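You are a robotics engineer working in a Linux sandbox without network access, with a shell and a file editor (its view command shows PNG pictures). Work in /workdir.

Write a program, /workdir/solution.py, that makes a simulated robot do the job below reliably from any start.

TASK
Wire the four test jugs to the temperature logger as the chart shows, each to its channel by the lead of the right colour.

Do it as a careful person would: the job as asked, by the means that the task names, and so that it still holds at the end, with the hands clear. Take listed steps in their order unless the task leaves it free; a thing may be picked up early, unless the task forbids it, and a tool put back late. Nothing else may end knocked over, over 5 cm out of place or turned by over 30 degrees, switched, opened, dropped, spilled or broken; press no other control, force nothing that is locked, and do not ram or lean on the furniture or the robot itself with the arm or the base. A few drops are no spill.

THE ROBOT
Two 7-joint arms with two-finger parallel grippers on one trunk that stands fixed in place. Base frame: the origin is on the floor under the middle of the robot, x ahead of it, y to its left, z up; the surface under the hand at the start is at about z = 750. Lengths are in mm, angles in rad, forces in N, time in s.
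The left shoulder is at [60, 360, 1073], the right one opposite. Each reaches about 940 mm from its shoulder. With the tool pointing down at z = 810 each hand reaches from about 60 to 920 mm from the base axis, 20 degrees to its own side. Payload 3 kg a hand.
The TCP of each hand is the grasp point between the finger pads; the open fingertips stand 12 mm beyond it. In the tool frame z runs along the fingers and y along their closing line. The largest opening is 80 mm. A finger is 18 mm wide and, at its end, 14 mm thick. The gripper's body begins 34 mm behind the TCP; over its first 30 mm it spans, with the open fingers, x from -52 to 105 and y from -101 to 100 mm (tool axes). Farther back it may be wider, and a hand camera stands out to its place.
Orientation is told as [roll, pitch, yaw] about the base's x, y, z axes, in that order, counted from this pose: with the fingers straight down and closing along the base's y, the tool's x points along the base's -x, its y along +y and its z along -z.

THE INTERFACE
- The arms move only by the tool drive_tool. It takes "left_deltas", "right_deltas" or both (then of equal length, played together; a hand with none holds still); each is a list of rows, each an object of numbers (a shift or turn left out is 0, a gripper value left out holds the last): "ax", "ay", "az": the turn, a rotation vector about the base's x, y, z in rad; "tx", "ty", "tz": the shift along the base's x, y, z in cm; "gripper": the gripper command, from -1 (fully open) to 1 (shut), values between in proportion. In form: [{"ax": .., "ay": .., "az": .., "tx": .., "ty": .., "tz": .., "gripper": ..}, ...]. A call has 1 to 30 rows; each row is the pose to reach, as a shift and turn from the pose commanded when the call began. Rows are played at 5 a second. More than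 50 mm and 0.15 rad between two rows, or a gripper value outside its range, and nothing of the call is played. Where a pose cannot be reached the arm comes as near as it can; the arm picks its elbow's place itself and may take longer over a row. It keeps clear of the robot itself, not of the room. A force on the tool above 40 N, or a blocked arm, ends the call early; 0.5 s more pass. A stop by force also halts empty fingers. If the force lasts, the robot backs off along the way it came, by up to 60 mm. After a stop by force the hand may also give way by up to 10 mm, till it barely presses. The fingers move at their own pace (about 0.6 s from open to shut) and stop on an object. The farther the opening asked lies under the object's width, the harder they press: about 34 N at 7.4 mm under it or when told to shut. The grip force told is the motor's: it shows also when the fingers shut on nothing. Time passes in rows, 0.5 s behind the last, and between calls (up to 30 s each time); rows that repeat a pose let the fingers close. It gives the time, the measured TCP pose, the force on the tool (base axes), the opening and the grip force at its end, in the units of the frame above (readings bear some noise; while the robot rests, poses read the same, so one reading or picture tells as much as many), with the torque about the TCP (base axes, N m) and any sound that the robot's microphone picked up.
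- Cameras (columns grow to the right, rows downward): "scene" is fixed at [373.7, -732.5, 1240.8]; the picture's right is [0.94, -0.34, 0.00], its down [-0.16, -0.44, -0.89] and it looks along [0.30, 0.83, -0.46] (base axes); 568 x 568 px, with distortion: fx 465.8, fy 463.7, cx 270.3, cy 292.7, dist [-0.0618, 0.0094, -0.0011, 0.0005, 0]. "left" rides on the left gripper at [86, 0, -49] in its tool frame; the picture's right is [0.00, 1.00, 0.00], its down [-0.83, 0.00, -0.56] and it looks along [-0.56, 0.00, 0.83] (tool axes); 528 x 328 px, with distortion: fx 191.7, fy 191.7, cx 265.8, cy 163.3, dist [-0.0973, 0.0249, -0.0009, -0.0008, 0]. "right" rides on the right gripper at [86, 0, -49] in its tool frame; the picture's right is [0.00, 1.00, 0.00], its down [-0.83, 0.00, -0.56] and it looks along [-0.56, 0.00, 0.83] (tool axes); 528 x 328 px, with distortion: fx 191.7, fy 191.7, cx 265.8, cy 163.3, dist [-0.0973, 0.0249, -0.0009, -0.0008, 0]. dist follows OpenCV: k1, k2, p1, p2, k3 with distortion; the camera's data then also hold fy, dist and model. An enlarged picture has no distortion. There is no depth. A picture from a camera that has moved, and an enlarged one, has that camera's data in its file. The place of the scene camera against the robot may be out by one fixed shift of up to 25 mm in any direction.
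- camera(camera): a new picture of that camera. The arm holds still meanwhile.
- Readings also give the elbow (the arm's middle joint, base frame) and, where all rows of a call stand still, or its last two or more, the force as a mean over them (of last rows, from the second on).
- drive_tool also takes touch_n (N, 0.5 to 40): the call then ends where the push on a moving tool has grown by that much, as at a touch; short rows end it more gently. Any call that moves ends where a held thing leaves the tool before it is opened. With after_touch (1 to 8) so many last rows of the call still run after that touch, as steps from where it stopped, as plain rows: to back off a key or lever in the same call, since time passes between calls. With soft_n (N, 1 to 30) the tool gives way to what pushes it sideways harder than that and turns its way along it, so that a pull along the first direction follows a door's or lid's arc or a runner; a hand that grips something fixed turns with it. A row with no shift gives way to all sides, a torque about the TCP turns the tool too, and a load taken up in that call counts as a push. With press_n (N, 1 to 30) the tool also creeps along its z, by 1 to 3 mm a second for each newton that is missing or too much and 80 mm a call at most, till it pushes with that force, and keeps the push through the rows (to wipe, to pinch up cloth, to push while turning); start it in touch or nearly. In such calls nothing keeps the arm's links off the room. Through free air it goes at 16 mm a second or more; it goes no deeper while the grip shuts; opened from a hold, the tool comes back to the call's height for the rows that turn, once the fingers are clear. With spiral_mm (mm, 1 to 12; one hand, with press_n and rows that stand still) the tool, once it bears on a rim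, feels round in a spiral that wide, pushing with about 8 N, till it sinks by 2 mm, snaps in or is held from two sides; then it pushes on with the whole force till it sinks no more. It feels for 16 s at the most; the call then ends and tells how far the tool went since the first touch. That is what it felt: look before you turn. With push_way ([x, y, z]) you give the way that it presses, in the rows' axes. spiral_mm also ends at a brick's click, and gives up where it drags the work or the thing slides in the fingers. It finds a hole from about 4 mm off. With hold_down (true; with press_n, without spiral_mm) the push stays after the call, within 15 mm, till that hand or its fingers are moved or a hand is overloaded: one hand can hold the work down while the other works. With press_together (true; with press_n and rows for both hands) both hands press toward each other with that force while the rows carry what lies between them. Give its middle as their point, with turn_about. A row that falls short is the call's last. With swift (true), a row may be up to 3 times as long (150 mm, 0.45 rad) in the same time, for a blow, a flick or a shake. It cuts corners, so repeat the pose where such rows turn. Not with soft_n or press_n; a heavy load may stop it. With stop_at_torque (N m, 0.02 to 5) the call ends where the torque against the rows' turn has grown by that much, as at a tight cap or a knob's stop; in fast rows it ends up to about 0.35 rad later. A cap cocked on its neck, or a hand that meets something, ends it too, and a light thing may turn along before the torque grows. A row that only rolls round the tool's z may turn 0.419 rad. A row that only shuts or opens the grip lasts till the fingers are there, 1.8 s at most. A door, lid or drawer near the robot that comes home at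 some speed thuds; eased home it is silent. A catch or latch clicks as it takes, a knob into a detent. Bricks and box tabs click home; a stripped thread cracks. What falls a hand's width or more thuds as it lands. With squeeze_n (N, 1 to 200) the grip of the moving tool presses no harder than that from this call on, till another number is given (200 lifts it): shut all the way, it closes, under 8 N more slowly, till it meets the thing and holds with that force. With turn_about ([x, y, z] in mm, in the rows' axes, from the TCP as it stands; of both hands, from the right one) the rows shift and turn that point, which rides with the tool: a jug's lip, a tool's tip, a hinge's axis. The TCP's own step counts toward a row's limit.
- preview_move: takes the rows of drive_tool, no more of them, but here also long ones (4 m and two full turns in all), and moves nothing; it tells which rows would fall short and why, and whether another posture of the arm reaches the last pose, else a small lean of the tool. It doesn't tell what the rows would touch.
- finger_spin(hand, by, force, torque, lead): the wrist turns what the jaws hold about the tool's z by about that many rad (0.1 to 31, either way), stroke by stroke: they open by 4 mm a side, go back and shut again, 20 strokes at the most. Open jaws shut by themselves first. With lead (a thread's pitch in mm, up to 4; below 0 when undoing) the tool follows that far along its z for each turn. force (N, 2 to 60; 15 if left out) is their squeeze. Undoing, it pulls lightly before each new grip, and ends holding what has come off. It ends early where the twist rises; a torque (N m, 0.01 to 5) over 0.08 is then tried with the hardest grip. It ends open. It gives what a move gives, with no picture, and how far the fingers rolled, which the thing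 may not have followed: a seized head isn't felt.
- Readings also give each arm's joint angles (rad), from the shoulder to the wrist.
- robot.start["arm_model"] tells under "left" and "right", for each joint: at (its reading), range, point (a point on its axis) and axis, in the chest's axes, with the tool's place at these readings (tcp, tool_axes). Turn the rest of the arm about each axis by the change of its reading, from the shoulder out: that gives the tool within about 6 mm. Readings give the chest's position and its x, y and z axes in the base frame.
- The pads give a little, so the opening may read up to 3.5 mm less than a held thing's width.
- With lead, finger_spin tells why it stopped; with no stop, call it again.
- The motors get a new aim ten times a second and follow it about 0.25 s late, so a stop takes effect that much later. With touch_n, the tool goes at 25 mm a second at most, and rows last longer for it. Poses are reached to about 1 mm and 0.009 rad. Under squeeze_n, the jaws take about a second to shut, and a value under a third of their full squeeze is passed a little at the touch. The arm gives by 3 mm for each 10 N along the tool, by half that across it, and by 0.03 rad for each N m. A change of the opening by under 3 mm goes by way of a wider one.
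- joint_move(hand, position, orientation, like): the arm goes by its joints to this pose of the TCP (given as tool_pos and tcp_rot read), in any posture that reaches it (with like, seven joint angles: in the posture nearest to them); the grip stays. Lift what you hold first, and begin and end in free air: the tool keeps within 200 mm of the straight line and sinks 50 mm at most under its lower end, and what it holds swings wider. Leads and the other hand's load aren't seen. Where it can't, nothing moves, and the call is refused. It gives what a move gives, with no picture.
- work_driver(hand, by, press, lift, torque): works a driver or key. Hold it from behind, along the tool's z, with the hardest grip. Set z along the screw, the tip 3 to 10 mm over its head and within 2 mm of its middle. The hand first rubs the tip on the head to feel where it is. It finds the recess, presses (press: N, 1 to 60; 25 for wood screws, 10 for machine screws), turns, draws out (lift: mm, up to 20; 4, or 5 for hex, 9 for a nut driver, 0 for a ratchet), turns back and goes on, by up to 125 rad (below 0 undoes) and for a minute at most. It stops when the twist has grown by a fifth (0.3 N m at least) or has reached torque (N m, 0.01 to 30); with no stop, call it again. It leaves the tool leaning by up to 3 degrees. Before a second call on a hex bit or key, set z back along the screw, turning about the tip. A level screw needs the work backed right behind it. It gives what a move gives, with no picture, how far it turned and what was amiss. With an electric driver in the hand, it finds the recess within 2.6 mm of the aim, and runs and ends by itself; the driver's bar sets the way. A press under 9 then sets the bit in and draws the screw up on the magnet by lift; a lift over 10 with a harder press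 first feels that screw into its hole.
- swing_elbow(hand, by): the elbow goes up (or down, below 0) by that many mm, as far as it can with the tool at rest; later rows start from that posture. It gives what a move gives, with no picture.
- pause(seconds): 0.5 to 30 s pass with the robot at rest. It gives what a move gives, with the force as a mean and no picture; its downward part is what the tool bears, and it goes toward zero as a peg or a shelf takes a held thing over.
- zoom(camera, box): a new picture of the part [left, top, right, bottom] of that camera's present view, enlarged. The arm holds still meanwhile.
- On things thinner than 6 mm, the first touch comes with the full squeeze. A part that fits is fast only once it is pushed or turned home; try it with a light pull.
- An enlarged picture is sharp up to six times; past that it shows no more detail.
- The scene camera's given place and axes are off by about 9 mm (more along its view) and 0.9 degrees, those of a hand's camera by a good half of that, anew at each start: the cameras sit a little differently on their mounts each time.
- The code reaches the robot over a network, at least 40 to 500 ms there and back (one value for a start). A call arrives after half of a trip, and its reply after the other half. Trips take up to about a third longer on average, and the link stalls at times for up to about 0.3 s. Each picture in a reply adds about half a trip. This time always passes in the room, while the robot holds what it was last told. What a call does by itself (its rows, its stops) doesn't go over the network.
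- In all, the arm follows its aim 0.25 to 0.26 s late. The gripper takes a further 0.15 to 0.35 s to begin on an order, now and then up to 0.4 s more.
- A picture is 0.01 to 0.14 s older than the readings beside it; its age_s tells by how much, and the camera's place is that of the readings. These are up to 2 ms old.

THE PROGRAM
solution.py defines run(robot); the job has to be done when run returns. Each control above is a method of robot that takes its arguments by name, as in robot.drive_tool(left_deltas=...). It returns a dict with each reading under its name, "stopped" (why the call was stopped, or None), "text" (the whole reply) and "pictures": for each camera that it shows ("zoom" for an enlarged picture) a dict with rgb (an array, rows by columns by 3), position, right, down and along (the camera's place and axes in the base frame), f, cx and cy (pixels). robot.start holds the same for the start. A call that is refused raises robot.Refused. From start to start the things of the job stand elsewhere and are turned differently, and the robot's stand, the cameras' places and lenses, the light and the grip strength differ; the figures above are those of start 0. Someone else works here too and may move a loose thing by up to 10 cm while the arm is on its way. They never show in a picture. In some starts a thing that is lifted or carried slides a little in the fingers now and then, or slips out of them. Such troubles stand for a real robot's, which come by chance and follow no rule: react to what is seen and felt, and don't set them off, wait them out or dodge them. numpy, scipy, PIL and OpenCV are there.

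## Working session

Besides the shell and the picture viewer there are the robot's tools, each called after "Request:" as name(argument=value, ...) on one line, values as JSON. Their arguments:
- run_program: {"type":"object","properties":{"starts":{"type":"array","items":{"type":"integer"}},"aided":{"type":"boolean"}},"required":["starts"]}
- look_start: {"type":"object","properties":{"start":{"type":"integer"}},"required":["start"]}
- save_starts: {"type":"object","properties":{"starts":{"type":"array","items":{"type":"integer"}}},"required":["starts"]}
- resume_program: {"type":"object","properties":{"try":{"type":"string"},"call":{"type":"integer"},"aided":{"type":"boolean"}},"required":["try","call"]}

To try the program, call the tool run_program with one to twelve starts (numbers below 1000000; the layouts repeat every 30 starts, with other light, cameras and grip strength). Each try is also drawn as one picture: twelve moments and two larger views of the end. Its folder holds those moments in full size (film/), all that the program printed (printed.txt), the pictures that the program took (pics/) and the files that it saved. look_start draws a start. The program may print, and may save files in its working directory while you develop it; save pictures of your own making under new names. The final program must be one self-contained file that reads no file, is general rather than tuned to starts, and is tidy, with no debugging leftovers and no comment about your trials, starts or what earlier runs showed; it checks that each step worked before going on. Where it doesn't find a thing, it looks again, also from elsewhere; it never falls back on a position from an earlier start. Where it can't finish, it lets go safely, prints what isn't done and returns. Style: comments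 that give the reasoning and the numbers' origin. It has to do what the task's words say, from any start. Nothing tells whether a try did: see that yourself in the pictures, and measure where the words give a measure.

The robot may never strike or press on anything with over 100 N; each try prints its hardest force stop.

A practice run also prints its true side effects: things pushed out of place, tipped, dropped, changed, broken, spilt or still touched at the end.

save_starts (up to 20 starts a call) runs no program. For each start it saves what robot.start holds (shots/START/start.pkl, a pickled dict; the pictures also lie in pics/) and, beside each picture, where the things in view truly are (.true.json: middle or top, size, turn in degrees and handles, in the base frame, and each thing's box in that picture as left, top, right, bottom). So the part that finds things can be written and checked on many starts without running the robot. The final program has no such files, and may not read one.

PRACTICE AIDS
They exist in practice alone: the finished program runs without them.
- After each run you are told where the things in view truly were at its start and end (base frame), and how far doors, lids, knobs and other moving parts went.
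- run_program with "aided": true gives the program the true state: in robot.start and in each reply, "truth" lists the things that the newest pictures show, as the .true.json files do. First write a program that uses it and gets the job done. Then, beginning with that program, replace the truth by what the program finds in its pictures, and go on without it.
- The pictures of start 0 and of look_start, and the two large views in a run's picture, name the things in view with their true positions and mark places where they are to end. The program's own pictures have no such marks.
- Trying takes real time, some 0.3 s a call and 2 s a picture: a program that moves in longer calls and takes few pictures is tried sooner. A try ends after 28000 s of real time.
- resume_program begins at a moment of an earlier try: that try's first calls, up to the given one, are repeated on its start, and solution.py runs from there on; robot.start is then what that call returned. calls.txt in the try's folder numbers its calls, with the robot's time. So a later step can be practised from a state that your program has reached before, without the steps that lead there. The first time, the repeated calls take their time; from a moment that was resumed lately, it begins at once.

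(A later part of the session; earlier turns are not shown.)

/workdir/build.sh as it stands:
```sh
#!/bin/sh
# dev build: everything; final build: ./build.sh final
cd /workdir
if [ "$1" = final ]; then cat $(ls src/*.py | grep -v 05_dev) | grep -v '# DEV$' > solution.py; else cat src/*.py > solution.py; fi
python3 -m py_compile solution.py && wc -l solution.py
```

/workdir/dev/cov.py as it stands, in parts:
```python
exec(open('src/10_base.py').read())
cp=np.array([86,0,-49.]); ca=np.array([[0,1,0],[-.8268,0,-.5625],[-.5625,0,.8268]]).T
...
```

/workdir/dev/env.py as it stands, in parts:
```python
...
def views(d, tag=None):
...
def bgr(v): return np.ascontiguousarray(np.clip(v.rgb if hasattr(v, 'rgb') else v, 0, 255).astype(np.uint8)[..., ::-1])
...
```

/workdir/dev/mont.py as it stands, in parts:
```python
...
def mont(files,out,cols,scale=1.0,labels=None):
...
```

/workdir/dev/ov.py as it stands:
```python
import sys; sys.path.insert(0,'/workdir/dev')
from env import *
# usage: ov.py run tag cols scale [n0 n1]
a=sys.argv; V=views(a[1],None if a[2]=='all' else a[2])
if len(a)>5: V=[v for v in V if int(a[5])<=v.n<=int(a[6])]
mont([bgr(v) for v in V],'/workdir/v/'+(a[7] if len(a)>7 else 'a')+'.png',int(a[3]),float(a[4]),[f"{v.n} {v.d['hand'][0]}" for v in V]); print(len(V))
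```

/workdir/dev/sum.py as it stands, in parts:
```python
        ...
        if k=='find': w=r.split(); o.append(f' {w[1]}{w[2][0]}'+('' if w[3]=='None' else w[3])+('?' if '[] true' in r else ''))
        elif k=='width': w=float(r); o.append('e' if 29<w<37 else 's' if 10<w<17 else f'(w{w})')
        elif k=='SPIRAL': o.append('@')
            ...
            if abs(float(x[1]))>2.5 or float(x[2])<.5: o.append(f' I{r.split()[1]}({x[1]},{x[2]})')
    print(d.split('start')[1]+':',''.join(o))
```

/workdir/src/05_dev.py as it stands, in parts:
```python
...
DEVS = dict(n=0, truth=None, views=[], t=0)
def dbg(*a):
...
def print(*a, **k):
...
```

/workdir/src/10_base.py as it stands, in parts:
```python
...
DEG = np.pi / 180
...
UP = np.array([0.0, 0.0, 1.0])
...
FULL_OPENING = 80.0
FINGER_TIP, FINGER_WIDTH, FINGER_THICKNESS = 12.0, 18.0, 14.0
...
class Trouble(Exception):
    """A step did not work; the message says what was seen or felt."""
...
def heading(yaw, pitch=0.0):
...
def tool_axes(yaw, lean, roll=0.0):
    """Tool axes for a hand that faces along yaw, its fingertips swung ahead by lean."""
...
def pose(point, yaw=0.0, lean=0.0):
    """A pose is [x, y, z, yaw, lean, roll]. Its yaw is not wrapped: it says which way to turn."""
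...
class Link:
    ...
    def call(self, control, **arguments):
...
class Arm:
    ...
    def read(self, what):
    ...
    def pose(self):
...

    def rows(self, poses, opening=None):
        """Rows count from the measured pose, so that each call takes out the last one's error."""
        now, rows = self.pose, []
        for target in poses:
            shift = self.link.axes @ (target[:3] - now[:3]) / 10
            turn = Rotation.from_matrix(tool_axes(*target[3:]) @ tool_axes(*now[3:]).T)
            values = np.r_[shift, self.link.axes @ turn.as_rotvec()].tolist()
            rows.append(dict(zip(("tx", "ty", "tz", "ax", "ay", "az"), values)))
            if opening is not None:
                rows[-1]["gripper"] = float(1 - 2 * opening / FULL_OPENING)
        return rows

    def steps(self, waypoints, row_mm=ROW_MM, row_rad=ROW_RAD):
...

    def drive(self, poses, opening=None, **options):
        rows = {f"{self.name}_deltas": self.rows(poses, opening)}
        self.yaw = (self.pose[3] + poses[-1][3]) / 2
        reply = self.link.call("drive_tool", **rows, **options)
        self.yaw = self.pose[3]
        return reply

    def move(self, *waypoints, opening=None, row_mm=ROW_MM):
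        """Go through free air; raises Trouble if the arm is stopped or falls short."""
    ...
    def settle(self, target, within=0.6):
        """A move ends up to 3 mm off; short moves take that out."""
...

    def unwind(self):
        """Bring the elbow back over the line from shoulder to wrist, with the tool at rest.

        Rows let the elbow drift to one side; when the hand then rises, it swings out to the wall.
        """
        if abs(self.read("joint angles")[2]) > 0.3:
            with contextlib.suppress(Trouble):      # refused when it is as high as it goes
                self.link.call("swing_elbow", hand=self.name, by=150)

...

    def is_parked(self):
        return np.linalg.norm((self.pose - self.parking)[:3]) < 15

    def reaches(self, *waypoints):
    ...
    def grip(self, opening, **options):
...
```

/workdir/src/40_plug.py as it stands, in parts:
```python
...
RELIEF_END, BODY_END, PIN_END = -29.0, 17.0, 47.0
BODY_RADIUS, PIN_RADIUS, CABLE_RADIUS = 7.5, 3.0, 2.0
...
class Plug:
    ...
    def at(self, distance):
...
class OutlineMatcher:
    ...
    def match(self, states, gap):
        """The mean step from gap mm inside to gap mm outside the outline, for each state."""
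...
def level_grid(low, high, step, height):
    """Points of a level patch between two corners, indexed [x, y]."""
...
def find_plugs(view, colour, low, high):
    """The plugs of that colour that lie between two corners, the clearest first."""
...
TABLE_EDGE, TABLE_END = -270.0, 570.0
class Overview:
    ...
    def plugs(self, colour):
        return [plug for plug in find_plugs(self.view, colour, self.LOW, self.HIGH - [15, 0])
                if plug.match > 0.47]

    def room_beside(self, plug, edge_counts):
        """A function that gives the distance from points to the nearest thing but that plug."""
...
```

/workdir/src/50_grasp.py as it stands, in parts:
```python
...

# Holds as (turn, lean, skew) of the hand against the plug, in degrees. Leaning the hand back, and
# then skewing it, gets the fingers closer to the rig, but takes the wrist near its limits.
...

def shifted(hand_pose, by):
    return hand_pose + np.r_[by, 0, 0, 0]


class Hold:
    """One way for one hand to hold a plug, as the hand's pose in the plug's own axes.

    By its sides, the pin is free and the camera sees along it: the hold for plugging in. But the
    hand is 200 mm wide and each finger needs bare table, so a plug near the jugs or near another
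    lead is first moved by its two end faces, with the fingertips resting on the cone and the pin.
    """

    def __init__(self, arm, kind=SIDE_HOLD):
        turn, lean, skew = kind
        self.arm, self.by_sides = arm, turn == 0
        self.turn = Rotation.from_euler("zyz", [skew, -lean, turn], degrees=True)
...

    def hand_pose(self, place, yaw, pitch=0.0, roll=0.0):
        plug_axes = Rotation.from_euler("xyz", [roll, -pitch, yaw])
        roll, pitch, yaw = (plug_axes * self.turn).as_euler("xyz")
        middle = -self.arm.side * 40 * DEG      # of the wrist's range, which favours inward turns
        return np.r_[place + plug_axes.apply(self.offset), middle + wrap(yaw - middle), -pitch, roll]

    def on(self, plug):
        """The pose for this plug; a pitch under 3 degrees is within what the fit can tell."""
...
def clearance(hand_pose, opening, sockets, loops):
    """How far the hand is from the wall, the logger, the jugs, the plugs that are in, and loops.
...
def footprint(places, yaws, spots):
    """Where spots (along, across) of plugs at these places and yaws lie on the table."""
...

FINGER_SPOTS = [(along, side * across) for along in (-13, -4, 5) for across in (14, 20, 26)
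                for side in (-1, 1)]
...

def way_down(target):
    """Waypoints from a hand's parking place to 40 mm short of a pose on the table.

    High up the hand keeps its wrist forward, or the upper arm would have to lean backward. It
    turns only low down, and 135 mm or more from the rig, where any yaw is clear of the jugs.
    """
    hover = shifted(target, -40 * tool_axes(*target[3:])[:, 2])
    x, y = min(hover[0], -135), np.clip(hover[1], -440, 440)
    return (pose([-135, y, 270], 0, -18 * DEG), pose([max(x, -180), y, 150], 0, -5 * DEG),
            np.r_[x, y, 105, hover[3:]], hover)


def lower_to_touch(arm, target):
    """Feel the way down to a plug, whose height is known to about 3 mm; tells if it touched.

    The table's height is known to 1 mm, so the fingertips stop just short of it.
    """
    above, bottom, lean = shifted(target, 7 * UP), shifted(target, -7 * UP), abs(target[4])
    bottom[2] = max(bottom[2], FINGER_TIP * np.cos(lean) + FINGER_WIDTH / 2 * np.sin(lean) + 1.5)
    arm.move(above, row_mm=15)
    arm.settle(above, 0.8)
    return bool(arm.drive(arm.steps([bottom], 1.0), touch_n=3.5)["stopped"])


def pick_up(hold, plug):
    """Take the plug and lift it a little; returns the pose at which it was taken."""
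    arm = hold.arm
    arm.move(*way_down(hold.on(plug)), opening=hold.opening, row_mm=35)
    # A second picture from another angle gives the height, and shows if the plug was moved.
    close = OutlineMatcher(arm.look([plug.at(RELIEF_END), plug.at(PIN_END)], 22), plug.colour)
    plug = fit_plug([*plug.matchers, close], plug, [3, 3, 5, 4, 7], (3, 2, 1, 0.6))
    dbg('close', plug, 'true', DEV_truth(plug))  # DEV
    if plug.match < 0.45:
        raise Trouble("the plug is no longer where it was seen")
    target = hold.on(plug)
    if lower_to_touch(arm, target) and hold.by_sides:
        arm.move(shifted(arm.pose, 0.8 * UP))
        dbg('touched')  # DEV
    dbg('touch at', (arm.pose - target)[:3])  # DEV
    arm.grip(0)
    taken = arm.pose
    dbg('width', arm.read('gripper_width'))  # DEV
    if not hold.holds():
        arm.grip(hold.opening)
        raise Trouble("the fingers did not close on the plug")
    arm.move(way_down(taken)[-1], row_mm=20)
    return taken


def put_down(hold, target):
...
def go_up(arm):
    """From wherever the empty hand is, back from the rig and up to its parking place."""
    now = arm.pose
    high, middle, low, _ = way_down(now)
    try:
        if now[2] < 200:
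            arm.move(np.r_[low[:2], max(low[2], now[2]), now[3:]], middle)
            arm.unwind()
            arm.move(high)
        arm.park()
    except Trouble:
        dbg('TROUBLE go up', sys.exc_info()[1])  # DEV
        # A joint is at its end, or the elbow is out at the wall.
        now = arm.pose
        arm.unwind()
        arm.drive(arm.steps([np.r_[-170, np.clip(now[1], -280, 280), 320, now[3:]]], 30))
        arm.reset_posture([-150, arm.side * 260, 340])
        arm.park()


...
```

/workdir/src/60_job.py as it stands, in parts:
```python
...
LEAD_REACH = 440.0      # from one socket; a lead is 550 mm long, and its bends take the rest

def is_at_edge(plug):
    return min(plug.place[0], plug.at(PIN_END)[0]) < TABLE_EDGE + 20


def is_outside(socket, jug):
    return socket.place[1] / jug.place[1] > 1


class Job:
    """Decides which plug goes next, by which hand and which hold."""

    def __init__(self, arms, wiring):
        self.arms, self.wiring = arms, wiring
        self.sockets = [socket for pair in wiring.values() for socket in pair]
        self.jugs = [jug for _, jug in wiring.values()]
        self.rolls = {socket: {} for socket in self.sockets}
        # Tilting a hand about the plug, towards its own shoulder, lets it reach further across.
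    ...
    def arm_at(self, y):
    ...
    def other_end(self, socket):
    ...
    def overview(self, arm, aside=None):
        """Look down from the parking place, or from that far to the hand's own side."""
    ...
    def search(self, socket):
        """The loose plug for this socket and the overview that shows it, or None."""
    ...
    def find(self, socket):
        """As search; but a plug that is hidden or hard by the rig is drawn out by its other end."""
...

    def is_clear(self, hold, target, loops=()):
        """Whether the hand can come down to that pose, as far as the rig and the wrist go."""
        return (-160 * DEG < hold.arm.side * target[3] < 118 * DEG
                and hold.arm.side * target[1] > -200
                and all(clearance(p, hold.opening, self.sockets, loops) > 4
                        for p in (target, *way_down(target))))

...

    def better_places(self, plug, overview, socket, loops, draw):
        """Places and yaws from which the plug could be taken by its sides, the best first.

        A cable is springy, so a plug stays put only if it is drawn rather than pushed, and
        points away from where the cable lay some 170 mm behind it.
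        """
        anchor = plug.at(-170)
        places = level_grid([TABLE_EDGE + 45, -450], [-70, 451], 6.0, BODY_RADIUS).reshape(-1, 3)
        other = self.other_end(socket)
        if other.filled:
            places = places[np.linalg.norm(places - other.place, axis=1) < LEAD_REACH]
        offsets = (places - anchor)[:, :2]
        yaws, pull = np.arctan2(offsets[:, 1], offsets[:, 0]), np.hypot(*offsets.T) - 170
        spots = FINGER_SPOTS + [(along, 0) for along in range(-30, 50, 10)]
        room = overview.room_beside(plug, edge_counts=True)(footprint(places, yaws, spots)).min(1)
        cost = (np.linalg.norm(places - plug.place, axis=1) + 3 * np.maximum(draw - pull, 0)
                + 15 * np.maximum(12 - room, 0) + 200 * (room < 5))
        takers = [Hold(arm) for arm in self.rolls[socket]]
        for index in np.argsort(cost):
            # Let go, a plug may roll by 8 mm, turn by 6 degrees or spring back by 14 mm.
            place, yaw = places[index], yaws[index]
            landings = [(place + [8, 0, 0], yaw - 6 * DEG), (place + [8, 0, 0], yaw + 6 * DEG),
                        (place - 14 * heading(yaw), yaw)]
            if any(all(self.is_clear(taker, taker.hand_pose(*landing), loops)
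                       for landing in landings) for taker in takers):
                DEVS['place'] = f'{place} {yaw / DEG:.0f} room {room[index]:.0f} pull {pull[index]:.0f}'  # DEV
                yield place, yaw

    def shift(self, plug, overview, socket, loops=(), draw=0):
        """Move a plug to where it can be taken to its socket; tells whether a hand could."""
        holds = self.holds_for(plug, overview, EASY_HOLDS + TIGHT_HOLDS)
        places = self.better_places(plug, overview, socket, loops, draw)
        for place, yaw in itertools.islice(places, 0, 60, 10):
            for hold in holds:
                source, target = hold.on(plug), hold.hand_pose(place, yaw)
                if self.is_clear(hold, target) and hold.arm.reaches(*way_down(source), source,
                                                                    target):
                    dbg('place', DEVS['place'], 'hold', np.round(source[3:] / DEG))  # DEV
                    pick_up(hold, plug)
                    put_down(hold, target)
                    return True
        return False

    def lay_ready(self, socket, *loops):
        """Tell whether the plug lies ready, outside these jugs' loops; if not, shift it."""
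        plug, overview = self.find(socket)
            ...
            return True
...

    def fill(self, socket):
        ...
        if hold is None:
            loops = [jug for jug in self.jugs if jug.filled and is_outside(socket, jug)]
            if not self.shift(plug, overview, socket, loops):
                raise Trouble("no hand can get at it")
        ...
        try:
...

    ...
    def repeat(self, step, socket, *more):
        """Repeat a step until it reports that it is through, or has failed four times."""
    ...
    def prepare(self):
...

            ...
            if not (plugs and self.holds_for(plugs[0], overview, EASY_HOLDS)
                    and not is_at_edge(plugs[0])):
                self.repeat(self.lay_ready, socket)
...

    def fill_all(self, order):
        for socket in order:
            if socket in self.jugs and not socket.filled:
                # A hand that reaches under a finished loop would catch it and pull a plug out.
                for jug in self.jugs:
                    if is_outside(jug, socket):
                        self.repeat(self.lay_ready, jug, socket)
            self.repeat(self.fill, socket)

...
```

```bash
cd /workdir && python3 dev/sum.py 014
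```

```text
8:  1re 1rs+ 3ls+ 2re 2rs+ 4ls+ Als[!207 stopped in row 10 (left hand): the arm] Al Bls+ Drs Dr Crs+ Drs+ Als+
9:  1re 1rpe 1rs@+ 2re 2rs+ 3ls@+ 4le 4ls+ Ale Al Bls+ Drs Dr Cr(w2.3)[!304 the fingers did not close on the plug] Cre Cre Cre Cr(w0.0)[!367 the fingers did not close on the plug] Cre[!383 stopped in row 1 (right hand): the for] Cre Crs+ Als+ Drs+
11:  1re 1rs+ 3ls+ 2rs@+ 4ls+ Als Al Bl(w0.0)[!213 the fingers did not close on the plug] Bl(w0.0)[!226 the fingers did not close on the plug] Ble Bls+ Dre[!279 stopped in row 2 (right hand): the hel] Drs Dr Crs+ Drs+ Als+
12:  1re 1rs@+ 3le 3ls+ 4le 4ls+ 2re 2rs+ Als Al Ble Bls+ Drs Dr Crs+ Drs+ Als+
13:  3le 3ls+ 1rs+ 2re 2rs@+ 4ls+ Ale Al Ble Bls+ Dr[!264 no hand can get at it] Dr[!265 no hand can get at it] Dr[!266 no hand can get at it] Dr[!267 no hand can get at it] Crs+ Dr[!287 no hand can get at it] Dr[!288 no hand can get at it] Dr[!289 no hand can get at it] Dr[!290 no hand can get at it] Als+ ID(20.7,0.18) ID(22.3,0.13) Dr[!326 no hand can get at it] Dr[!327 no hand can get at it] Dr[!328 no hand can get at it] Dr[!329 no hand can get at it] ID(20.8,0.18) ID(22.3,0.13) Dr[!344 no hand can get at it] Dr[!345 no hand can get at it] Dr[!346 no hand can get at it] Dr[!347 no hand can get at it] ID(20.2,0.18) ID(22.9,0.12)
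14:  1re 1rs+ 2re 2rs@+ 3le 3ls+ 4ls+ Drs Dr Crs+ Als Al Bls+ Drs+ Als+
15:  1r BlTe[!67 stopped in row 5 (left hand): the held] 1re 1r 1rs+ 3le 3lpe 3lpe 3lpe 3lpe 3lpe 3lpe 3lpe 2rs+ 4le 4ls+ Ale Al Bls+ Dre[!348 stopped in row 11 (right hand): the he] Dre Drs Dr Cr? Cr60? Cl? Cr420? Cl60?[!397 it is not to be seen] Cr? Cr60? Cl? Cr420? Cl60[!408 no hand can get at it] Cr? Cr60? Cl? Cr420? Cl60?[!419 it is not to be seen] Cr? Cr60? Cl? Cr420? Cl60[!430 no hand can get at it] Als+ Drs+ I3(1.6,0.01) I3(-15.1,0.04) IC(18.5,0.2) IC(19.5,0.12) 3le 3le 3l? 3l60e 3le 3le 3le 3l? 3l60e 3le Cr? Cr60? Cl? Cr420? Cl60?[!636 it is not to be seen] Cr? Cr60? Cl? Cr420? Cl60[!647 no hand can get at it] Cr[!648 no hand can get at it] Cr[!649 no hand can get at it] I3(-4.7,0.03) I3(1.2,0.02) IC(19.0,0.21) IC(19.4,0.13) 3le 3le 3le 3le 3le 3le 3le 3le Cr? Cr60? Cl? Cr420? Cl60?[!809 it is not to be seen] Cr? Cr60? Cl? Cr420? Cl60[!820 no hand can get at it] Cr[!821 no hand can get at it] Cr[!822 no hand can get at it] I3(-4.3,0.03) I3(-15.4,0.05) IC(19.0,0.18) IC(12.6,0.12)
29:  1r BlTe 1re 1r 1rs+ 3le 3ls+ 2re 2rs+ 4ls+ Als Al Bls+ Drs Dr Crs+ Drs+ Als+
```

```bash
cd /workdir && cat > dev/lg.py <<'E'
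import sys,re
# lg.py run n0 n1 [pattern] : log lines in a range;  lg.py run n0 n1 T : trace
r,a,b=sys.argv[1],int(sys.argv[2]),int(sys.argv[3]); pat=sys.argv[4] if len(sys.argv)>4 else ''
out=[]
if pat=='T':
    for l in open(f'/workdir/runs/{r}/trace.txt'):
        if a<=int(l.split()[0])<=b: out.append(re.sub(r' +',' ',l.strip()).replace('[ ','[').replace('stopped in row','row').replace('the force on the tool','force')[:230])
else:
    for l in open(f'/workdir/runs/{r}/log.txt'):
        m=re.match(r'\[(\d+) \d+s\] (.*)',l)
        if m and a<=int(m[1])<=b and re.search(pat,l) and 'PRINT' not in l: out.append(m[1]+' '+re.sub(r' +',' ',m[2]).replace('[ ','[').replace(' m0.00','')[:190])
print('\n'.join(out[:40]))
E
python3 dev/lg.py 014_start15 105 170 'find|place|width'; python3 dev/ov.py 014_start15 overview 3 0.6 108 170; python3 dev/lg.py 014_start15 335 400 'find|place|TROU';  python3 dev/ov.py 014_start15 overview 3 0.6 335 389 b
```

```text
114 find channel 3 left None [<blue [-64.3 235.3 7.7] 112 -0.0 m0.76>] true [< [-64.6 236.2 6.8] 113 1.6>]
114 place [-129. 204. 7.5] 135 room 10 pull 10 hold [22. 5. -0.]
119 width 32.9
130 find channel 3 left None [<blue [-127.3 204.7 7.7] 135 -0.6 m0.73>] true [< [-128.8 205.8 6. ] 134 0.0>]
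130 place [-129. 204. 7.5] 136 room 6 pull 1 hold [45. 5. -0.]
135 width 32.7
146 find channel 3 left None [<blue [-128. 203. 7.7] 135 -0.5 m0.72>] true [< [-129.5 204. 6. ] 136 0.0>]
146 place [-129. 204. 7.5] 135 room 6 pull 1 hold [45. 5. 0.]
151 width 32.9
161 find channel 3 left None [<blue [-127.8 203. 7.7] 136 -0.6 m0.73>] true [< [-128.6 203.9 6. ] 135 0.0>]
161 place [-129. 204. 7.5] 136 room 6 pull 2 hold [46. 5. 0.]
166 width 32.8
341 find jug D right None [<blue [-98.7 -74.4 7.5] -68 -0.9 m0.59>] true [< [-97.3 -75.2 6.8] -69 1.6>]
341 place [-153. -408. 7.5] -89 room 82 pull 321 hold [22. 5. -0.]
348 TROUBLE jug D stopped in row 11 (right hand): the held thing left the tool; the commanded pose is now the measured one
353 find jug D right None [<blue [-140.4 -246.6 7.8] -89 0.7 m0.74>] true [< [-138.8 -247.8 6.8] -88 1.6>]
353 place [-141. -408. 7.5] -90 room 94 pull 161 hold [1. 5. -0.]
371 find jug D right None [<blue [-160.7 -380.2 7.6] -93 -0.2 m0.78>] true [< [-159.7 -380.8 6.8] -93 1.6>]
371 place [-159. -408. 7.5] -92 room 32 pull 28 hold [-93. 15. 0.]
386 find jug D right None [<blue [-161.1 -408. 7.6] -92 0.2 m0.79>] true [< [-159.6 -407.8 6. ] -93 0.0>]
387 find jug C right None [] true []
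390 find jug C right 60 [] true []
391 find jug C left None [] true []
394 find jug C right 420 [] true []
397 find jug C left 60 [] true []
397 TROUBLE jug C it is not to be seen
398 find jug C right None [] true []
```

View /workdir/v/a.png

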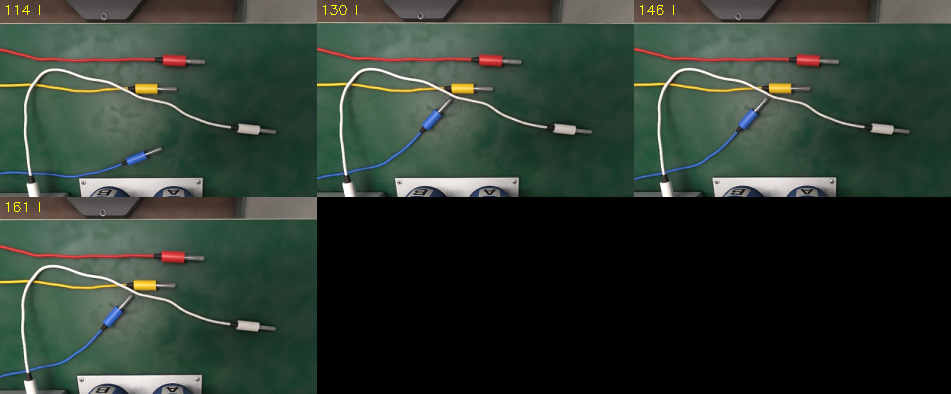

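View /workdir/v/b.png

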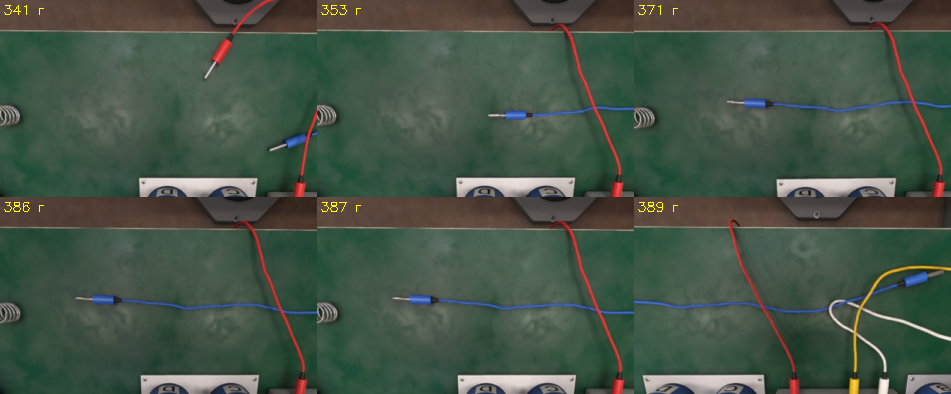

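```bash
cd /workdir && python3 dev/lg.py 014_start13 264 264 'find'; python3 dev/lg.py 014_start9 296 412 'find|place|TROU|close|touch|width'; python3 dev/lg.py 014_start11 205 240 'find|place|TROU|close|touch|width'; python3 - <<'E'
import sys; sys.path.insert(0,'dev')
from env import *
V=[v for v in views('014_start13','overview') if v.n in (264,)]+[v for v in views('014_start9',None) if 296<=v.n<=384 and v.d['tag'] in('pick_up',)][:6]+[v for v in views('014_start11','pick_up') if 205<=v.n<=226]
mont([cv2.resize(bgr(v),(320,int(320*v.rgb.shape[0]/v.rgb.shape[1])))[:260] for v in V],'v/a.png',3,1,[str(v.n) for v in V])
E
```

```text
264 find jug D right None [<blue [-82.4 -168.9 7.6] -124 0.4 m0.73>] true [< [-82.2 -169.3 7.6] -125 1.6>]
297 find jug D right None [<blue [-165.9 -409.3 7.5] -76 -3.7 m0.71>] true [< [-165.7 -408.8 9.2] -75 -8.1>]
298 find jug C right None [<red [-175.2 -327.8 7.8] -36 -1.0 m0.71>] true [< [-174.8 -328.1 7.7] -36 1.6>]
298 place [-147. -312. 7.5] -27 room 13 pull 16 hold [54. 5. 0.]
300 close <red [-175.1 -327.8 8.5] -36 0.2 m0.86> true < [-174.8 -328.1 7.7] -36 1.6>
302 touch at [0.3 0.97 -1.7 ]
303 width 2.3
304 TROUBLE jug C the fingers did not close on the plug
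308 find jug C right None [<red [-181.4 -324.1 8. ] -36 -1.0 m0.78>] true [< [-179.8 -325.3 6.9] -35 0.0>]
308 place [-135. -348. 7.5] -34 room 14 pull 52 hold [54. 5. 0.]
310 close <red [-181.1 -324.3 8.6] -35 0.3 m0.83> true < [-179.8 -325.3 6.9] -35 0.0>
313 touch at [-1.61 0.33 -1.85]
314 width 32.8
327 find jug C right None [<red [-136.3 -346.6 7.9] -34 -1.7 m0.82>, <red [-4.4 -49.5 8.3] 2 0.1 m0.54>] true [< [-135. -348.4 6.9] -34 0.0>, < [-16.5 -75.4 42.9] 0 0.0>]
327 place [-93. -366. 7.5] -32 room 13 pull 47 hold [56. 5. 0.]
329 close <red [-135.9 -346.8 8.2] -33 0.1 m0.88> true < [-135. -348.4 6.9] -34 0.0>
332 touch at [0.35 0.04 -1.26]
333 width 32.8
343 find jug C right None [<red [-93.1 -363.7 8.1] -32 -0.2 m0.82>, <red [-4. -48.4 8.3] 1 0.2 m0.53>] true [< [-92.1 -365.7 6.9] -31 0.0>, < [-16.5 -75.4 42.9] 0 0.0>]
343 place [-75. -438. 7.5] -45 room 13 pull 61 hold [58. 5. 0.]
345 close <red [-92.6 -364.1 8.3] -31 0.7 m0.87> true < [-92.1 -365.7 6.9] -31 0.0>
347 touch at [0.1 -0.33 -1.19]
348 width 32.8
360 find jug C right None [<red [-74.8 -436.8 7.5] -44 0.7 m0.73>] true [< [-73.9 -438.2 7.7] -44 1.6>]
360 place [-141. -450. 7.5] -67 room 12 pull -27 hold [46. 5. -0.]
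362 close <red [-74.3 -436.9 9.1] -44 0.0 m0.76> true < [-73.9 -438.2 7.7] -44 1.6>
365 touch at [0.78 0.82 0.15]
366 width 0.0
367 TROUBLE jug C the fingers did not close on the plug
371 find jug C right None [<red [-82.8 -427.2 7.7] -42 0.6 m0.79>] true [< [-82.1 -429.3 6.9] -43 0.0>]
371 place [-153. -450. 7.5] -68 room 16 pull -22 hold [48. 5. 0.]
373 close <red [-82.3 -427.6 8. ] -42 1.0 m0.82> true < [-82.1 -429.3 6.9] -43 0.0>
376 touch at [0.26 -0.25 -0.45]
377 width 32.9
383 TROUBLE jug C stopped in row 1 (right hand): the force on the tool passed its limit at 48 N (the readings are from after the stop); the commanded pose is now the measured one
388 find jug C right None [<red [-145.1 -450.2 7.7] -67 0.0 m0.80>] true [< [-144. -451.1 7.7] -67 1.6>]
388 place [-111. -432. 7.5] -54 room 15 pull 1 hold [23. 5. 0.]
390 close <red [-144.9 -450.1 8.9] -66 0.7 m0.83> true < [-144. -451.1 7.7] -67 1.6>
395 touch at [0.75 -0.67 -1.85]
396 width 32.5
407 find jug C right None [<red [-109.9 -431.9 7.6] -54 0.1 m0.84>] true [< [-108.7 -433.1 6.9] -54 0.0>]
205 find jug B left None [<white [-43. 366.6 7.6] 56 1.2 m0.90>] true [< [-42.7 366.5 7.6] 55 1.6>]
205 place [-93. 420. 7.5] 77 room 44 pull 30 hold [-34. 5. 0.]
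207 close <white [-43.2 366.5 7.9] 56 0.6 m0.95> true < [-42.7 366.5 7.6] 55 1.6>
211 touch at [0.46 -0.75 1.16]
212 width 0.0
213 TROUBLE jug B the fingers did not close on the plug
217 find jug B left None [<white [-46.3 357.5 7.5] 53 1.2 m0.90>] true [< [-46. 357.7 7.6] 53 1.6>]
217 place [-99. 414. 7.5] 76 room 40 pull 29 hold [-37. 5. -0.]
219 close <white [-46.5 357.6 8.4] 53 0.1 m0.94> true < [-46. 357.7 7.6] 53 1.6>
224 touch at [-1.11 0.79 0.42]
225 width 0.0
226 TROUBLE jug B the fingers did not close on the plug
230 find jug B left None [<white [-47.1 351.1 7.5] 45 1.3 m0.90>] true [< [-47. 351.6 6.8] 44 0.0>]
230 place [-105. 402. 7.5] 70 room 35 pull 12 hold [-45. 15. 0.]
232 close <white [-46.9 351.2 7.5] 45 0.5 m0.91> true < [-47. 351.6 6.8] 44 0.0>
235 touch at [0.02 1.38 -0.95]
236 width 32.6
```

View /workdir/v/a.png

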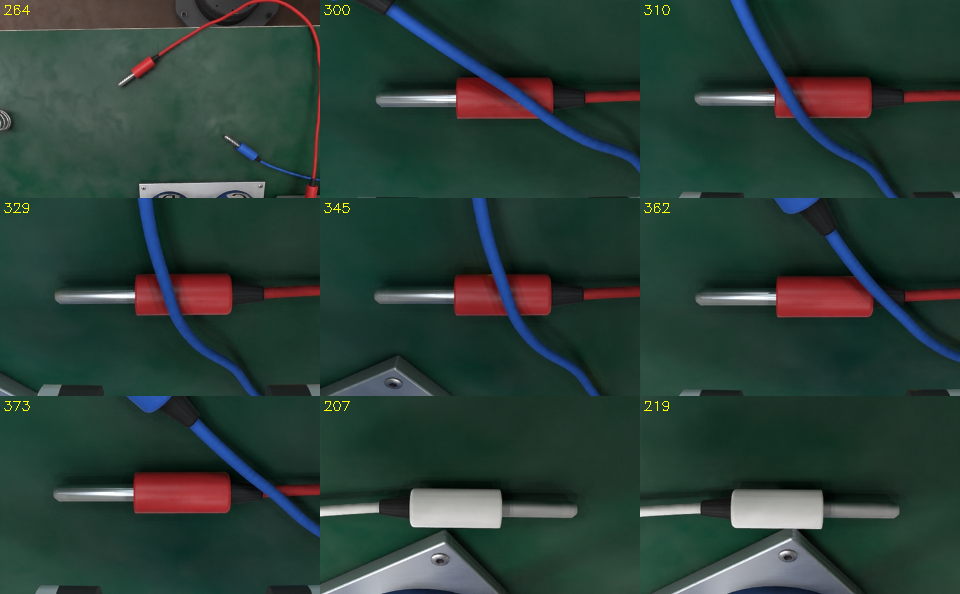

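```bash
cd /workdir && python3 dev/lg.py 014_start9 380 384 T; python3 dev/lg.py 014_start11 209 213 T; grep -h "its limit" runs/014_start{9,11}/trace.txt | sed 's/  */ /g' | cut -c1-220; python3 dev/lg.py 014_start8 203 210 T; grep "^207" runs/014_start8/trace.txt | cut -c150-400
```

```text
380 592.2 r [-151. -450.8 37.7] [22. -5. 0.] F [1.2, 1.8, 14.5] w 32.9 [-0.3 0.5 0. 2.2 0.2 0.3 -0.8] el -367
381 593.0 r [-151.8 -451.3 37.4] [22. -5. -0.] F [3.0, 1.7, 25.0] w 32.9 [-0.3 0.5 0. 2.2 0.2 0.3 -0.8] el -368
382 593.8 r [-152. -451.6 37. ] [22. -6. -0.] F [3.8, 2.4, 37.0] w 32.9 [-0.3 0.5 0. 2.2 0.2 0.3 -0.8] el -369
383 594.8 r [-150.9 -452. 34.3] [22. -5. -0.] F [0.5, 0.2, -0.9] w 32.9 [-0.3 0.5 0. 2.2 0.2 0.3 -0.8] el -370 ['row 1 (right hand): force passed its limit at 48 N (the readings are from after the stop); the commanded pose is now 
384 596.2 r [-150.9 -452.2 36.2] [22. -5. -0.] F [-0.9, 0.0, -0.9] w 45.0 [-0.3 0.5 0. 2.2 0.2 0.3 -0.8] el -368
209 328.6 l [-44.5 367.4 30.3] [-34. -5. 0.] F [0.7, 0.1, 0.2] w 43.0 [0.2 0.7 -0.1 1.9 0.2 0.5 -0.7] el 375
210 329.5 l [-44.6 367.3 31.7] [-34. -5. -0.] F [0.0, -0.3, 0.2] w 43.0 [0.1 0.7 -0.1 1.9 0.2 0.5 -0.7] el 376
211 332.3 l [-44. 366.5 25.5] [-34. -5. 0.] F [-0.1, 0.0, -0.6] w 43.0 [0.2 0.7 -0.1 1.9 0.2 0.5 -0.7] el 373 {'touch_n': 3.5} ["row 11 (left hand): force changed by as much as was asked; the commanded pose now lies on the row's l
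212 333.8 l [-44.8 366.9 26.5] [-34. -5. 0.] F [-0.3, -0.5, 2.9] w 0.0 [0.2 0.7 -0.1 1.9 0.2 0.5 -0.7] el 375
213 335.5 l [-44.6 367.1 26.4] [-34. -5. 0.] F [-0.9, -0.1, 2.7] w 42.8 [0.1 0.7 -0.1 1.9 0.2 0.5 -0.7] el 375
366 569.3 r [ -75.1 -437.4 26.9] [46. -5. 0.] F [0.1, 0.7, 1.3] w 0.0 [-0.3 0.7 0.1 1.9 0.1 0.5 -1.1] el -380 ['stopped in row 2 (right hand): the force on the tool passed its limit at 40 N (the readings are from after t
383 594.8 r [-150.9 -452. 34.3] [22. -5. -0.] F [0.5, 0.2, -0.9] w 32.9 [-0.3 0.5 0. 2.2 0.2 0.3 -0.8] el -370 ['stopped in row 1 (right hand): the force on the tool passed its limit at 48 N (the readings are from after 
225 357.7 l [-49.8 357.8 27. ] [-37. -5. 0.] F [-0.1, -1.3, 0.8] w 0.0 [ 0.1 0.7 -0.1 1.9 0.2 0.5 -0.7] el 374 ['stopped in row 1 (left hand): the force on the tool passed its limit at 40 N (the readings are from after t
203 345.9 l [-184.4 401.2 21.9] [74. -15. 0.] F [-0.6, 1.0, -1.1] w 13.8 [0.7 0.4 -0.6 2.7 -0.1 0. 1.5] el 281
204 348.3 l [-185.3 401.6 16.6] [74. -15. 0.] F [1.1, -0.8, 1.4] w 13.8 [0.7 0.4 -0.6 2.7 -0.1 0. 1.5] el 278 {'touch_n': 3.5} ["row 7 (left hand): force changed by as much as was asked; the commanded pose now lies on the row's li
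205 349.8 l [-185.3 401.6 16.6] [74. -15. 0.] F [-0.1, 0.2, 0.2] w 25.8 [0.7 0.4 -0.6 2.7 -0.1 0. 1.5] el 278
206 351.1 l [-187.3 391.3 53.3] [74. -15. -0.] F [0.3, -0.7, 0.1] w 25.8 [0.9 0.3 -0.8 2.7 -0.2 0.1 1.5] el 280
207 354.6 l [-184.3 380.8 131. ] [28. -3. 1.] F [0.5, -0.1, 1.2] w 25.8 [1.3 -0.3 -1.5 2.7 -0.7 0.5 1. ] el 467 ['the left forearm leant on something, up to 25 N', 'row 10 (left hand): the arm was blocked (forearm on something out
208 356.1 l [-184.4 380.5 131.3] [28. -3. 1.] F [-0.5, 0.0, -0.9] w 25.8 [0.9 -0.1 -1. 2.7 -0.3 0.4 0.7] el 395 {'hand': 'left', 'by': 150}
209 358.5 l [-171. 280.3 320.7] [28. -3. 1.] F [0.6, -1.1, -0.6] w 25.8 [0.9 -0.5 -0.6 2.5 -0.4 1.1 1. ] el 460
210 360.8 l [-150.3 260.5 340.5] [0. 0. -0.] F [-0.1, 0.0, -0.4] w 25.8 [0.1 -0.3 0.2 2.4 0.1 1.1 0.2] el 346 {'hand': 'left', 'position': [495.61037946995384, 259.93834105597676, 1090.6252282624305], 'orientation': [0.0, 0.0, 0.0
omething, up to 25 N', 'stopped in row 10 (left hand): the arm was blocked (forearm on something outside); the commanded pose is now the measured one']
```

```bash
cd /workdir && python3 - <<'E'
def sub(s,a,b):
    assert s.count(a)==1,(s.count(a),a); return s.replace(a,b)
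def between(s,a,b,new):
    i=s.index(a); j=s.index(b,i); return s[:i]+new+s[j:]
p='src/10_base.py'; s=open(p).read()
s=sub(s,"""        for target in poses:
            shift =""","""        for target, opening in zip(poses, np.broadcast_to(openings, len(poses))):
            shift =""")
s=sub(s,"def rows(self, poses, opening=None):","def rows(self, poses, openings=None):")
s=sub(s,"""    def drive(self, poses, opening=None, **options):
        rows = {f"{self.name}_deltas": self.rows(poses, opening)}""","""    def drive(self, poses, openings=None, **options):
        rows = {f"{self.name}_deltas": self.rows(poses, openings)}""")
s=between(s,"    def unwind(self):","    def is_parked",'''    def is_wound(self):
        return abs(self.read("joint angles")[2]) > 0.3

    def unwind(self):
        """Bring the elbow back over the line from shoulder to wrist, with the tool at rest.

        Rows let the elbow drift to one side; when the hand then rises, it swings out to the wall.
        """
        if self.is_wound():
            with contextlib.suppress(Trouble):      # refused when it is as high as it goes
                self.link.call("swing_elbow", hand=self.name, by=150)

    def reset_posture(self, point, lean):
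        """Go by the joints to a point in free air, with the elbow up and no joint twisted."""
        position = self.link.origin + self.link.axes @ point
        self.link.call("joint_move", hand=self.name, position=position.tolist(),
                       orientation=[0.0, -float(lean), 0.0], like=[0, 0, 0, 2.0, 0, 1.2, 0])
        self.yaw = 0.0

    def park(self):
        self.move(self.parking, opening=FULL_OPENING)
        self.unwind()
        if self.is_wound():     # an upright upper arm can be twisted without the elbow showing it
            self.reset_posture(self.parking[:3], self.parking[4])

''')
open(p,'w').write(s)

p='src/40_plug.py'; s=open(p).read()
s=sub(s,"""        return [plug for plug in find_plugs(self.view, colour, self.LOW, self.HIGH - [15, 0])
                if plug.match > 0.47]""","""        \"\"\"The loose plugs of that colour; one that is in a channel seems to lie under the rig.\"\"\"
        return [plug for plug in find_plugs(self.view, colour, self.LOW, self.HIGH - [15, 0])
                if plug.match > 0.47 and plug.place[0] < -15]""")
open(p,'w').write(s)

p='src/50_grasp.py'; s=open(p).read()
s=between(s,"# Holds as","def shifted",'''# Holds as (part, turn, lean, skew) of the hand against the plug, in degrees. Leaning the hand back
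# and skewing it get the fingers closer to the rig, but take the wrist near its limits.
SIDE_HOLD = ("sides", 0, 15, 0)
EASY_HOLDS = [("sides", 0, 8, 0), ("pin", 0, 8, 0)] + [
    ("ends", turn, lean, 0) for lean in (5, 15, 23, 30) for turn in (-90, 90)]
TIGHT_HOLDS = [("ends", turn, lean, skew) for skew in (-8, 8, -16, 16) for lean in (23, 30, 38)
               for turn in (-90, 90)]


''')
s=between(s,"    By its sides, the pin is free","    def hand_pose",'''    By its sides, the pin is free and the camera sees along it: the hold for plugging in. But each
    finger needs bare table, so a plug under another lead is first drawn out by its pin. And the
    hand is 200 mm wide, so a plug near the jugs is first moved by its two end faces, with the
    fingertips resting on the cone and the pin.
    """

    def __init__(self, arm, kind=SIDE_HOLD):
        self.arm, (self.part, turn, lean, skew) = arm, kind
        self.turn = Rotation.from_euler("zyz", [skew, -lean, turn], degrees=True)
        # 7 mm behind the body's middle keeps the hand off the logger when the plug is home.
        self.offset, self.width, self.opening = {
            "sides": (np.array([-7.0, 0, 7]), 2 * BODY_RADIUS, 26),
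            "pin": (np.array([31.0, 0, 7]), 2 * PIN_RADIUS, 18),
            "ends": (self.turn.apply((FINGER_TIP + 4.5) * UP), 2 * BODY_END, 43)}[self.part]

    def finger_spots(self):
        """Spots (along, across) beside the plug where the fingers need bare table."""
        spots = itertools.product((-9, 0, 9), (-1, 1), (0, 7, FINGER_THICKNESS))
        return [(self.offset[0] + 3 + along, side * (self.opening / 2 + across))
                for along, side, across in spots]

    def has_room(self, plug, room):
        return (self.part == "ends"
                or room(footprint(plug.place, plug.yaw, self.finger_spots())).min() > 2.5)

''')
s=between(s,"FINGER_SPOTS = ","def way_down","")
s=between(s,"def way_down","def lower_to_touch",'''def way_down(target):
    """Waypoints from a hand's parking place to 40 mm short of a pose on the table.

    High up the hand keeps its wrist forward, or the upper arm would have to lean backward. It
    turns only low down, and 140 mm from the rig, where any yaw is clear of the jugs.
    """
    hover = shifted(target, -40 * tool_axes(*target[3:])[:, 2])
    y = np.clip(hover[1], -440, 440)
    return (pose([-110, y, 270], 0, -18 * DEG), pose([-140, y, 135], 0, -12 * DEG),
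            np.r_[-140, y, 105, hover[3:]], hover)


''')
s=between(s,"    arm.move(above, row_mm=15)","def pick_up",'''    if arm.drive(arm.steps([above], 4.0), touch_n=6)["stopped"]:
        return True
    arm.settle(above, 0.8)
    return bool(arm.drive(arm.steps([bottom], 1.0), touch_n=3.5)["stopped"])


''')
s=between(s,"    if lower_to_touch(arm, target) and","    taken = arm.pose",'''    touched = lower_to_touch(arm, target)
    dbg('touch at', (arm.pose - target)[:3], touched)  # DEV
    if arm.pose[2] > target[2] + 6:
        raise Trouble("something is in the fingers' way")
    if hold.part == "ends":
        # The faces stand only 3 mm above the cone, so the fingertips must stay down as they shut.
        arm.drive([arm.pose] * 7, [hold.opening] * 5 + [0, 0], press_n=4)
    else:
        if touched:
            arm.move(shifted(arm.pose, 0.8 * UP))
        arm.grip(0)
''')
s=between(s,"    try:\n        if now[2] < 200","    except Trouble:",'''    try:
        if now[2] < 200:
            arm.move(np.r_[low[:2], max(low[2], now[2]), now[3:]], middle)
            arm.unwind()
            arm.move(high)
        arm.park()
''')
s=sub(s,"high, middle, low, _ = way_down(now)\n    try:\n        if now[2] < 200:\n","high, middle, low, hover = way_down(now)\n    try:\n        if now[2] < 40:\n            arm.move(hover, row_mm=20)\n        if now[2] < 200:\n")
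s=sub(s,"arm.reset_posture([-150, arm.side * 260, 340])","arm.reset_posture([-150, arm.side * 260, 340], 0)")
open(p,'w').write(s)

p='src/60_job.py'; s=open(p).read()
s=between(s,"def is_at_edge","def is_outside",'''def overhang(places, channel):
    """How far a lead's slack stands over the table's edge, with its loose plug at these places.

    The cable is stiff: it runs straight out from the channel, along the edge and back in to the
    plug. With its rounded corners, a lead spans 615 mm of such a course.
    """
    return (615 - places[..., 0] - np.abs(places[..., 1] - channel.place[1])) / 2 + TABLE_EDGE


''')
s=between(s,"    def is_clear","    def better_places",'''    def could_fall(self, plug, socket):
        """Whether the plug is at the table's edge, or the weight of its slack may drag it off."""
        return (min(plug.place[0], plug.at(PIN_END)[0]) < TABLE_EDGE + 20
                or (socket in self.jugs and overhang(plug.place, self.other_end(socket)) > 25))

    def is_clear(self, hold, target, loops=()):
        """Whether the hand can come down to that pose, as far as rig, wrist and wall go."""
        # The elbow follows the tool's axis; tilted outward, it is the first to reach the wall.
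        tilt = -tool_axes(*target[3:])[1, 2]
        return (-160 * DEG < hold.arm.side * target[3] < 118 * DEG
                and hold.arm.side * target[1] > -200
                and (tilt < 0.1 or target[1] + 500 * tilt < TABLE_END - 120)
                and all(clearance(p, hold.opening, self.sockets, loops) > 4
                        for p in (target, *way_down(target))))

    def holds_for(self, plug, overview, kinds):
        """Those holds that have room at this plug, the nearer hand's first."""
        own, room = self.arm_at(plug.place[1]), overview.room_beside(plug, edge_counts=False)
        holds = [Hold(arm, kind) for arm in (own, self.arm_at(-own.side)) for kind in kinds]
        return [hold for hold in holds
                if hold.has_room(plug, room) and self.is_clear(hold, hold.on(plug))]

    def direct_hold(self, plug, overview, socket, loops=()):
        """A hold by the sides with which a hand can take the plug to its socket, or None."""
        for hold in self.holds_for(plug, overview, [SIDE_HOLD]):
            target = hold.on(plug)
            if (hold.arm in self.rolls[socket] and self.is_clear(hold, target, loops)
                    and hold.arm.reaches(*way_down(target), target)):
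                return hold
        return None

    def is_good_place(self, place, yaw, socket, loops):
        """Whether a plug put down like that could then be taken straight to its socket."""
        # Let go, a plug may roll by 8 mm, turn by 6 degrees or spring back by 14 mm.
        landings = [(place + [8, 0, 0], yaw - 6 * DEG), (place + [8, 0, 0], yaw + 6 * DEG),
                    (place - 14 * heading(yaw), yaw)]
        for hold in map(Hold, self.rolls[socket]):
            if all(self.is_clear(hold, hold.hand_pose(*landing), loops) for landing in landings):
                target = hold.hand_pose(place, yaw)
                if hold.arm.reaches(*way_down(target), target):
                    return True
        return False

''')
s=between(s,"    def better_places","    def lay_ready",'''    def better_places(self, plug, overview, socket, loops, draw):
        """Good places and yaws for the plug, the best first and each 25 mm from those before.

        A cable is springy, so a plug stays put best if it is drawn rather than pushed, and
        points away from where the cable lay some 170 mm behind it.
        """
        other = self.other_end(socket)
        grid = level_grid([TABLE_EDGE + 45, -448], [-70, 449], 8.0, BODY_RADIUS).reshape(-1, 3)
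        if other.filled:
            grid = grid[np.linalg.norm(grid - other.place, axis=1) < LEAD_REACH]
        bends = (0, -15, 15, -30, 30)
        places, bend = np.repeat(grid, len(bends), 0), np.tile(bends, len(grid))
        offsets = (places - plug.at(-170))[:, :2]
        yaws = np.arctan2(offsets[:, 1], offsets[:, 0]) + bend * DEG
        pull = np.hypot(*offsets.T) - 170
        spots = Hold(None).finger_spots() + [(along, 0) for along in range(-30, 50, 10)]
        room = overview.room_beside(plug, edge_counts=True)(footprint(places, yaws, spots)).min(1)
        # Each drawback counts as so many mm of extra way.
        cost = (np.linalg.norm(places - plug.place, axis=1) + 3 * np.maximum(draw - pull, 0)
                + 2.5 * np.abs(bend) + 15 * np.maximum(12 - room, 0) + 200 * (room < 5)
                + 6 * np.maximum(overhang(places, other), 0) * (socket in self.jugs))
        tried = [plug.place]
        for index in np.argsort(cost):
            place, yaw = places[index], yaws[index]
            if (np.linalg.norm(place - tried, axis=1).min() > 25
                    and self.is_good_place(place, yaw, socket, loops)):
                tried.append(place)
                DEVS['place'] = f'{place} {yaw / DEG:.0f} room {room[index]:.0f} pull {pull[index]:.0f} bend {bend[index]}'  # DEV
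                yield place, yaw

    def shift(self, plug, overview, socket, loops=(), draw=0):
        """Move a plug to where it can be taken to its socket; tells whether a hand could."""
        holds = self.holds_for(plug, overview, EASY_HOLDS + TIGHT_HOLDS)
        places = self.better_places(plug, overview, socket, loops, draw) if holds else ()
        for place, yaw in itertools.islice(places, 8):
            for hold in holds:
                source, target = hold.on(plug), hold.hand_pose(place, yaw)
                if self.is_clear(hold, target) and hold.arm.reaches(*way_down(source), source,
                                                                    target):
                    dbg('place', DEVS['place'], hold.part, np.round(source[3:] / DEG))  # DEV
                    pick_up(hold, plug)
                    put_down(hold, target)
                    return True
        return False

    def inner_jugs(self, socket):
        """The jugs whose loops will stand in front of the table where this socket's plug lies."""
        return [jug for jug in self.jugs if socket.place[1] / jug.place[1] > 1]

''')
s=between(s,"def is_outside","class Job","")
s=between(s,"    def lay_ready","            return True",'''    def lay_ready(self, socket):
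        """Tell whether the plug lies safe, ready and outside the loops to come; else shift it."""
        (plug, overview), loops = self.find(socket), self.inner_jugs(socket)
        if not self.could_fall(plug, socket) and self.direct_hold(plug, overview, socket, loops):
''')
s=sub(s,"""            loops = [jug for jug in self.jugs if jug.filled and is_outside(socket, jug)]
            if not self.shift(plug, overview, socket, loops):""","""            if not self.shift(plug, overview, socket, self.inner_jugs(socket)):""")
s=sub(s,"not is_at_edge(plugs[0])","not self.could_fall(plugs[0], socket)")
s=between(s,"            if socket in self.jugs and not socket.filled","            self.repeat(self.fill",'''            # A hand that reaches under a finished loop would catch it and pull a plug out.
            for jug in self.jugs:
                if not socket.filled and socket in self.inner_jugs(jug):
                    self.repeat(self.lay_ready, jug)
''')
open(p,'w').write(s)
p='dev/sum.py'; s=open(p).read()
s=s.replace("'s' if 10<w<17","'n' if 3<w<8 else 's' if 10<w<17")
s=s.replace("    print(d.split('start')[1]+':',''.join(o))","""    T=open(d+'/trace.txt').read()
    el=max([int(m) for m in re.findall(r' l \\[.* el (-?\\d+)',T)][3:])
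    hard=[l.split()[0] for l in T.split('\\n') if 'its limit' in l or 'leant' in l or 'blocked' in l]
    print(d.split('start')[1]+':',re.sub(r'p{3,}',lambda m:f'p{len(m[0])}',''.join(o))[:420],'| el',el,'HARD '+' '.join(hard) if hard else '')""")
open(p,'w').write(s)
E
./build.sh
```

```text
1371 solution.py
```

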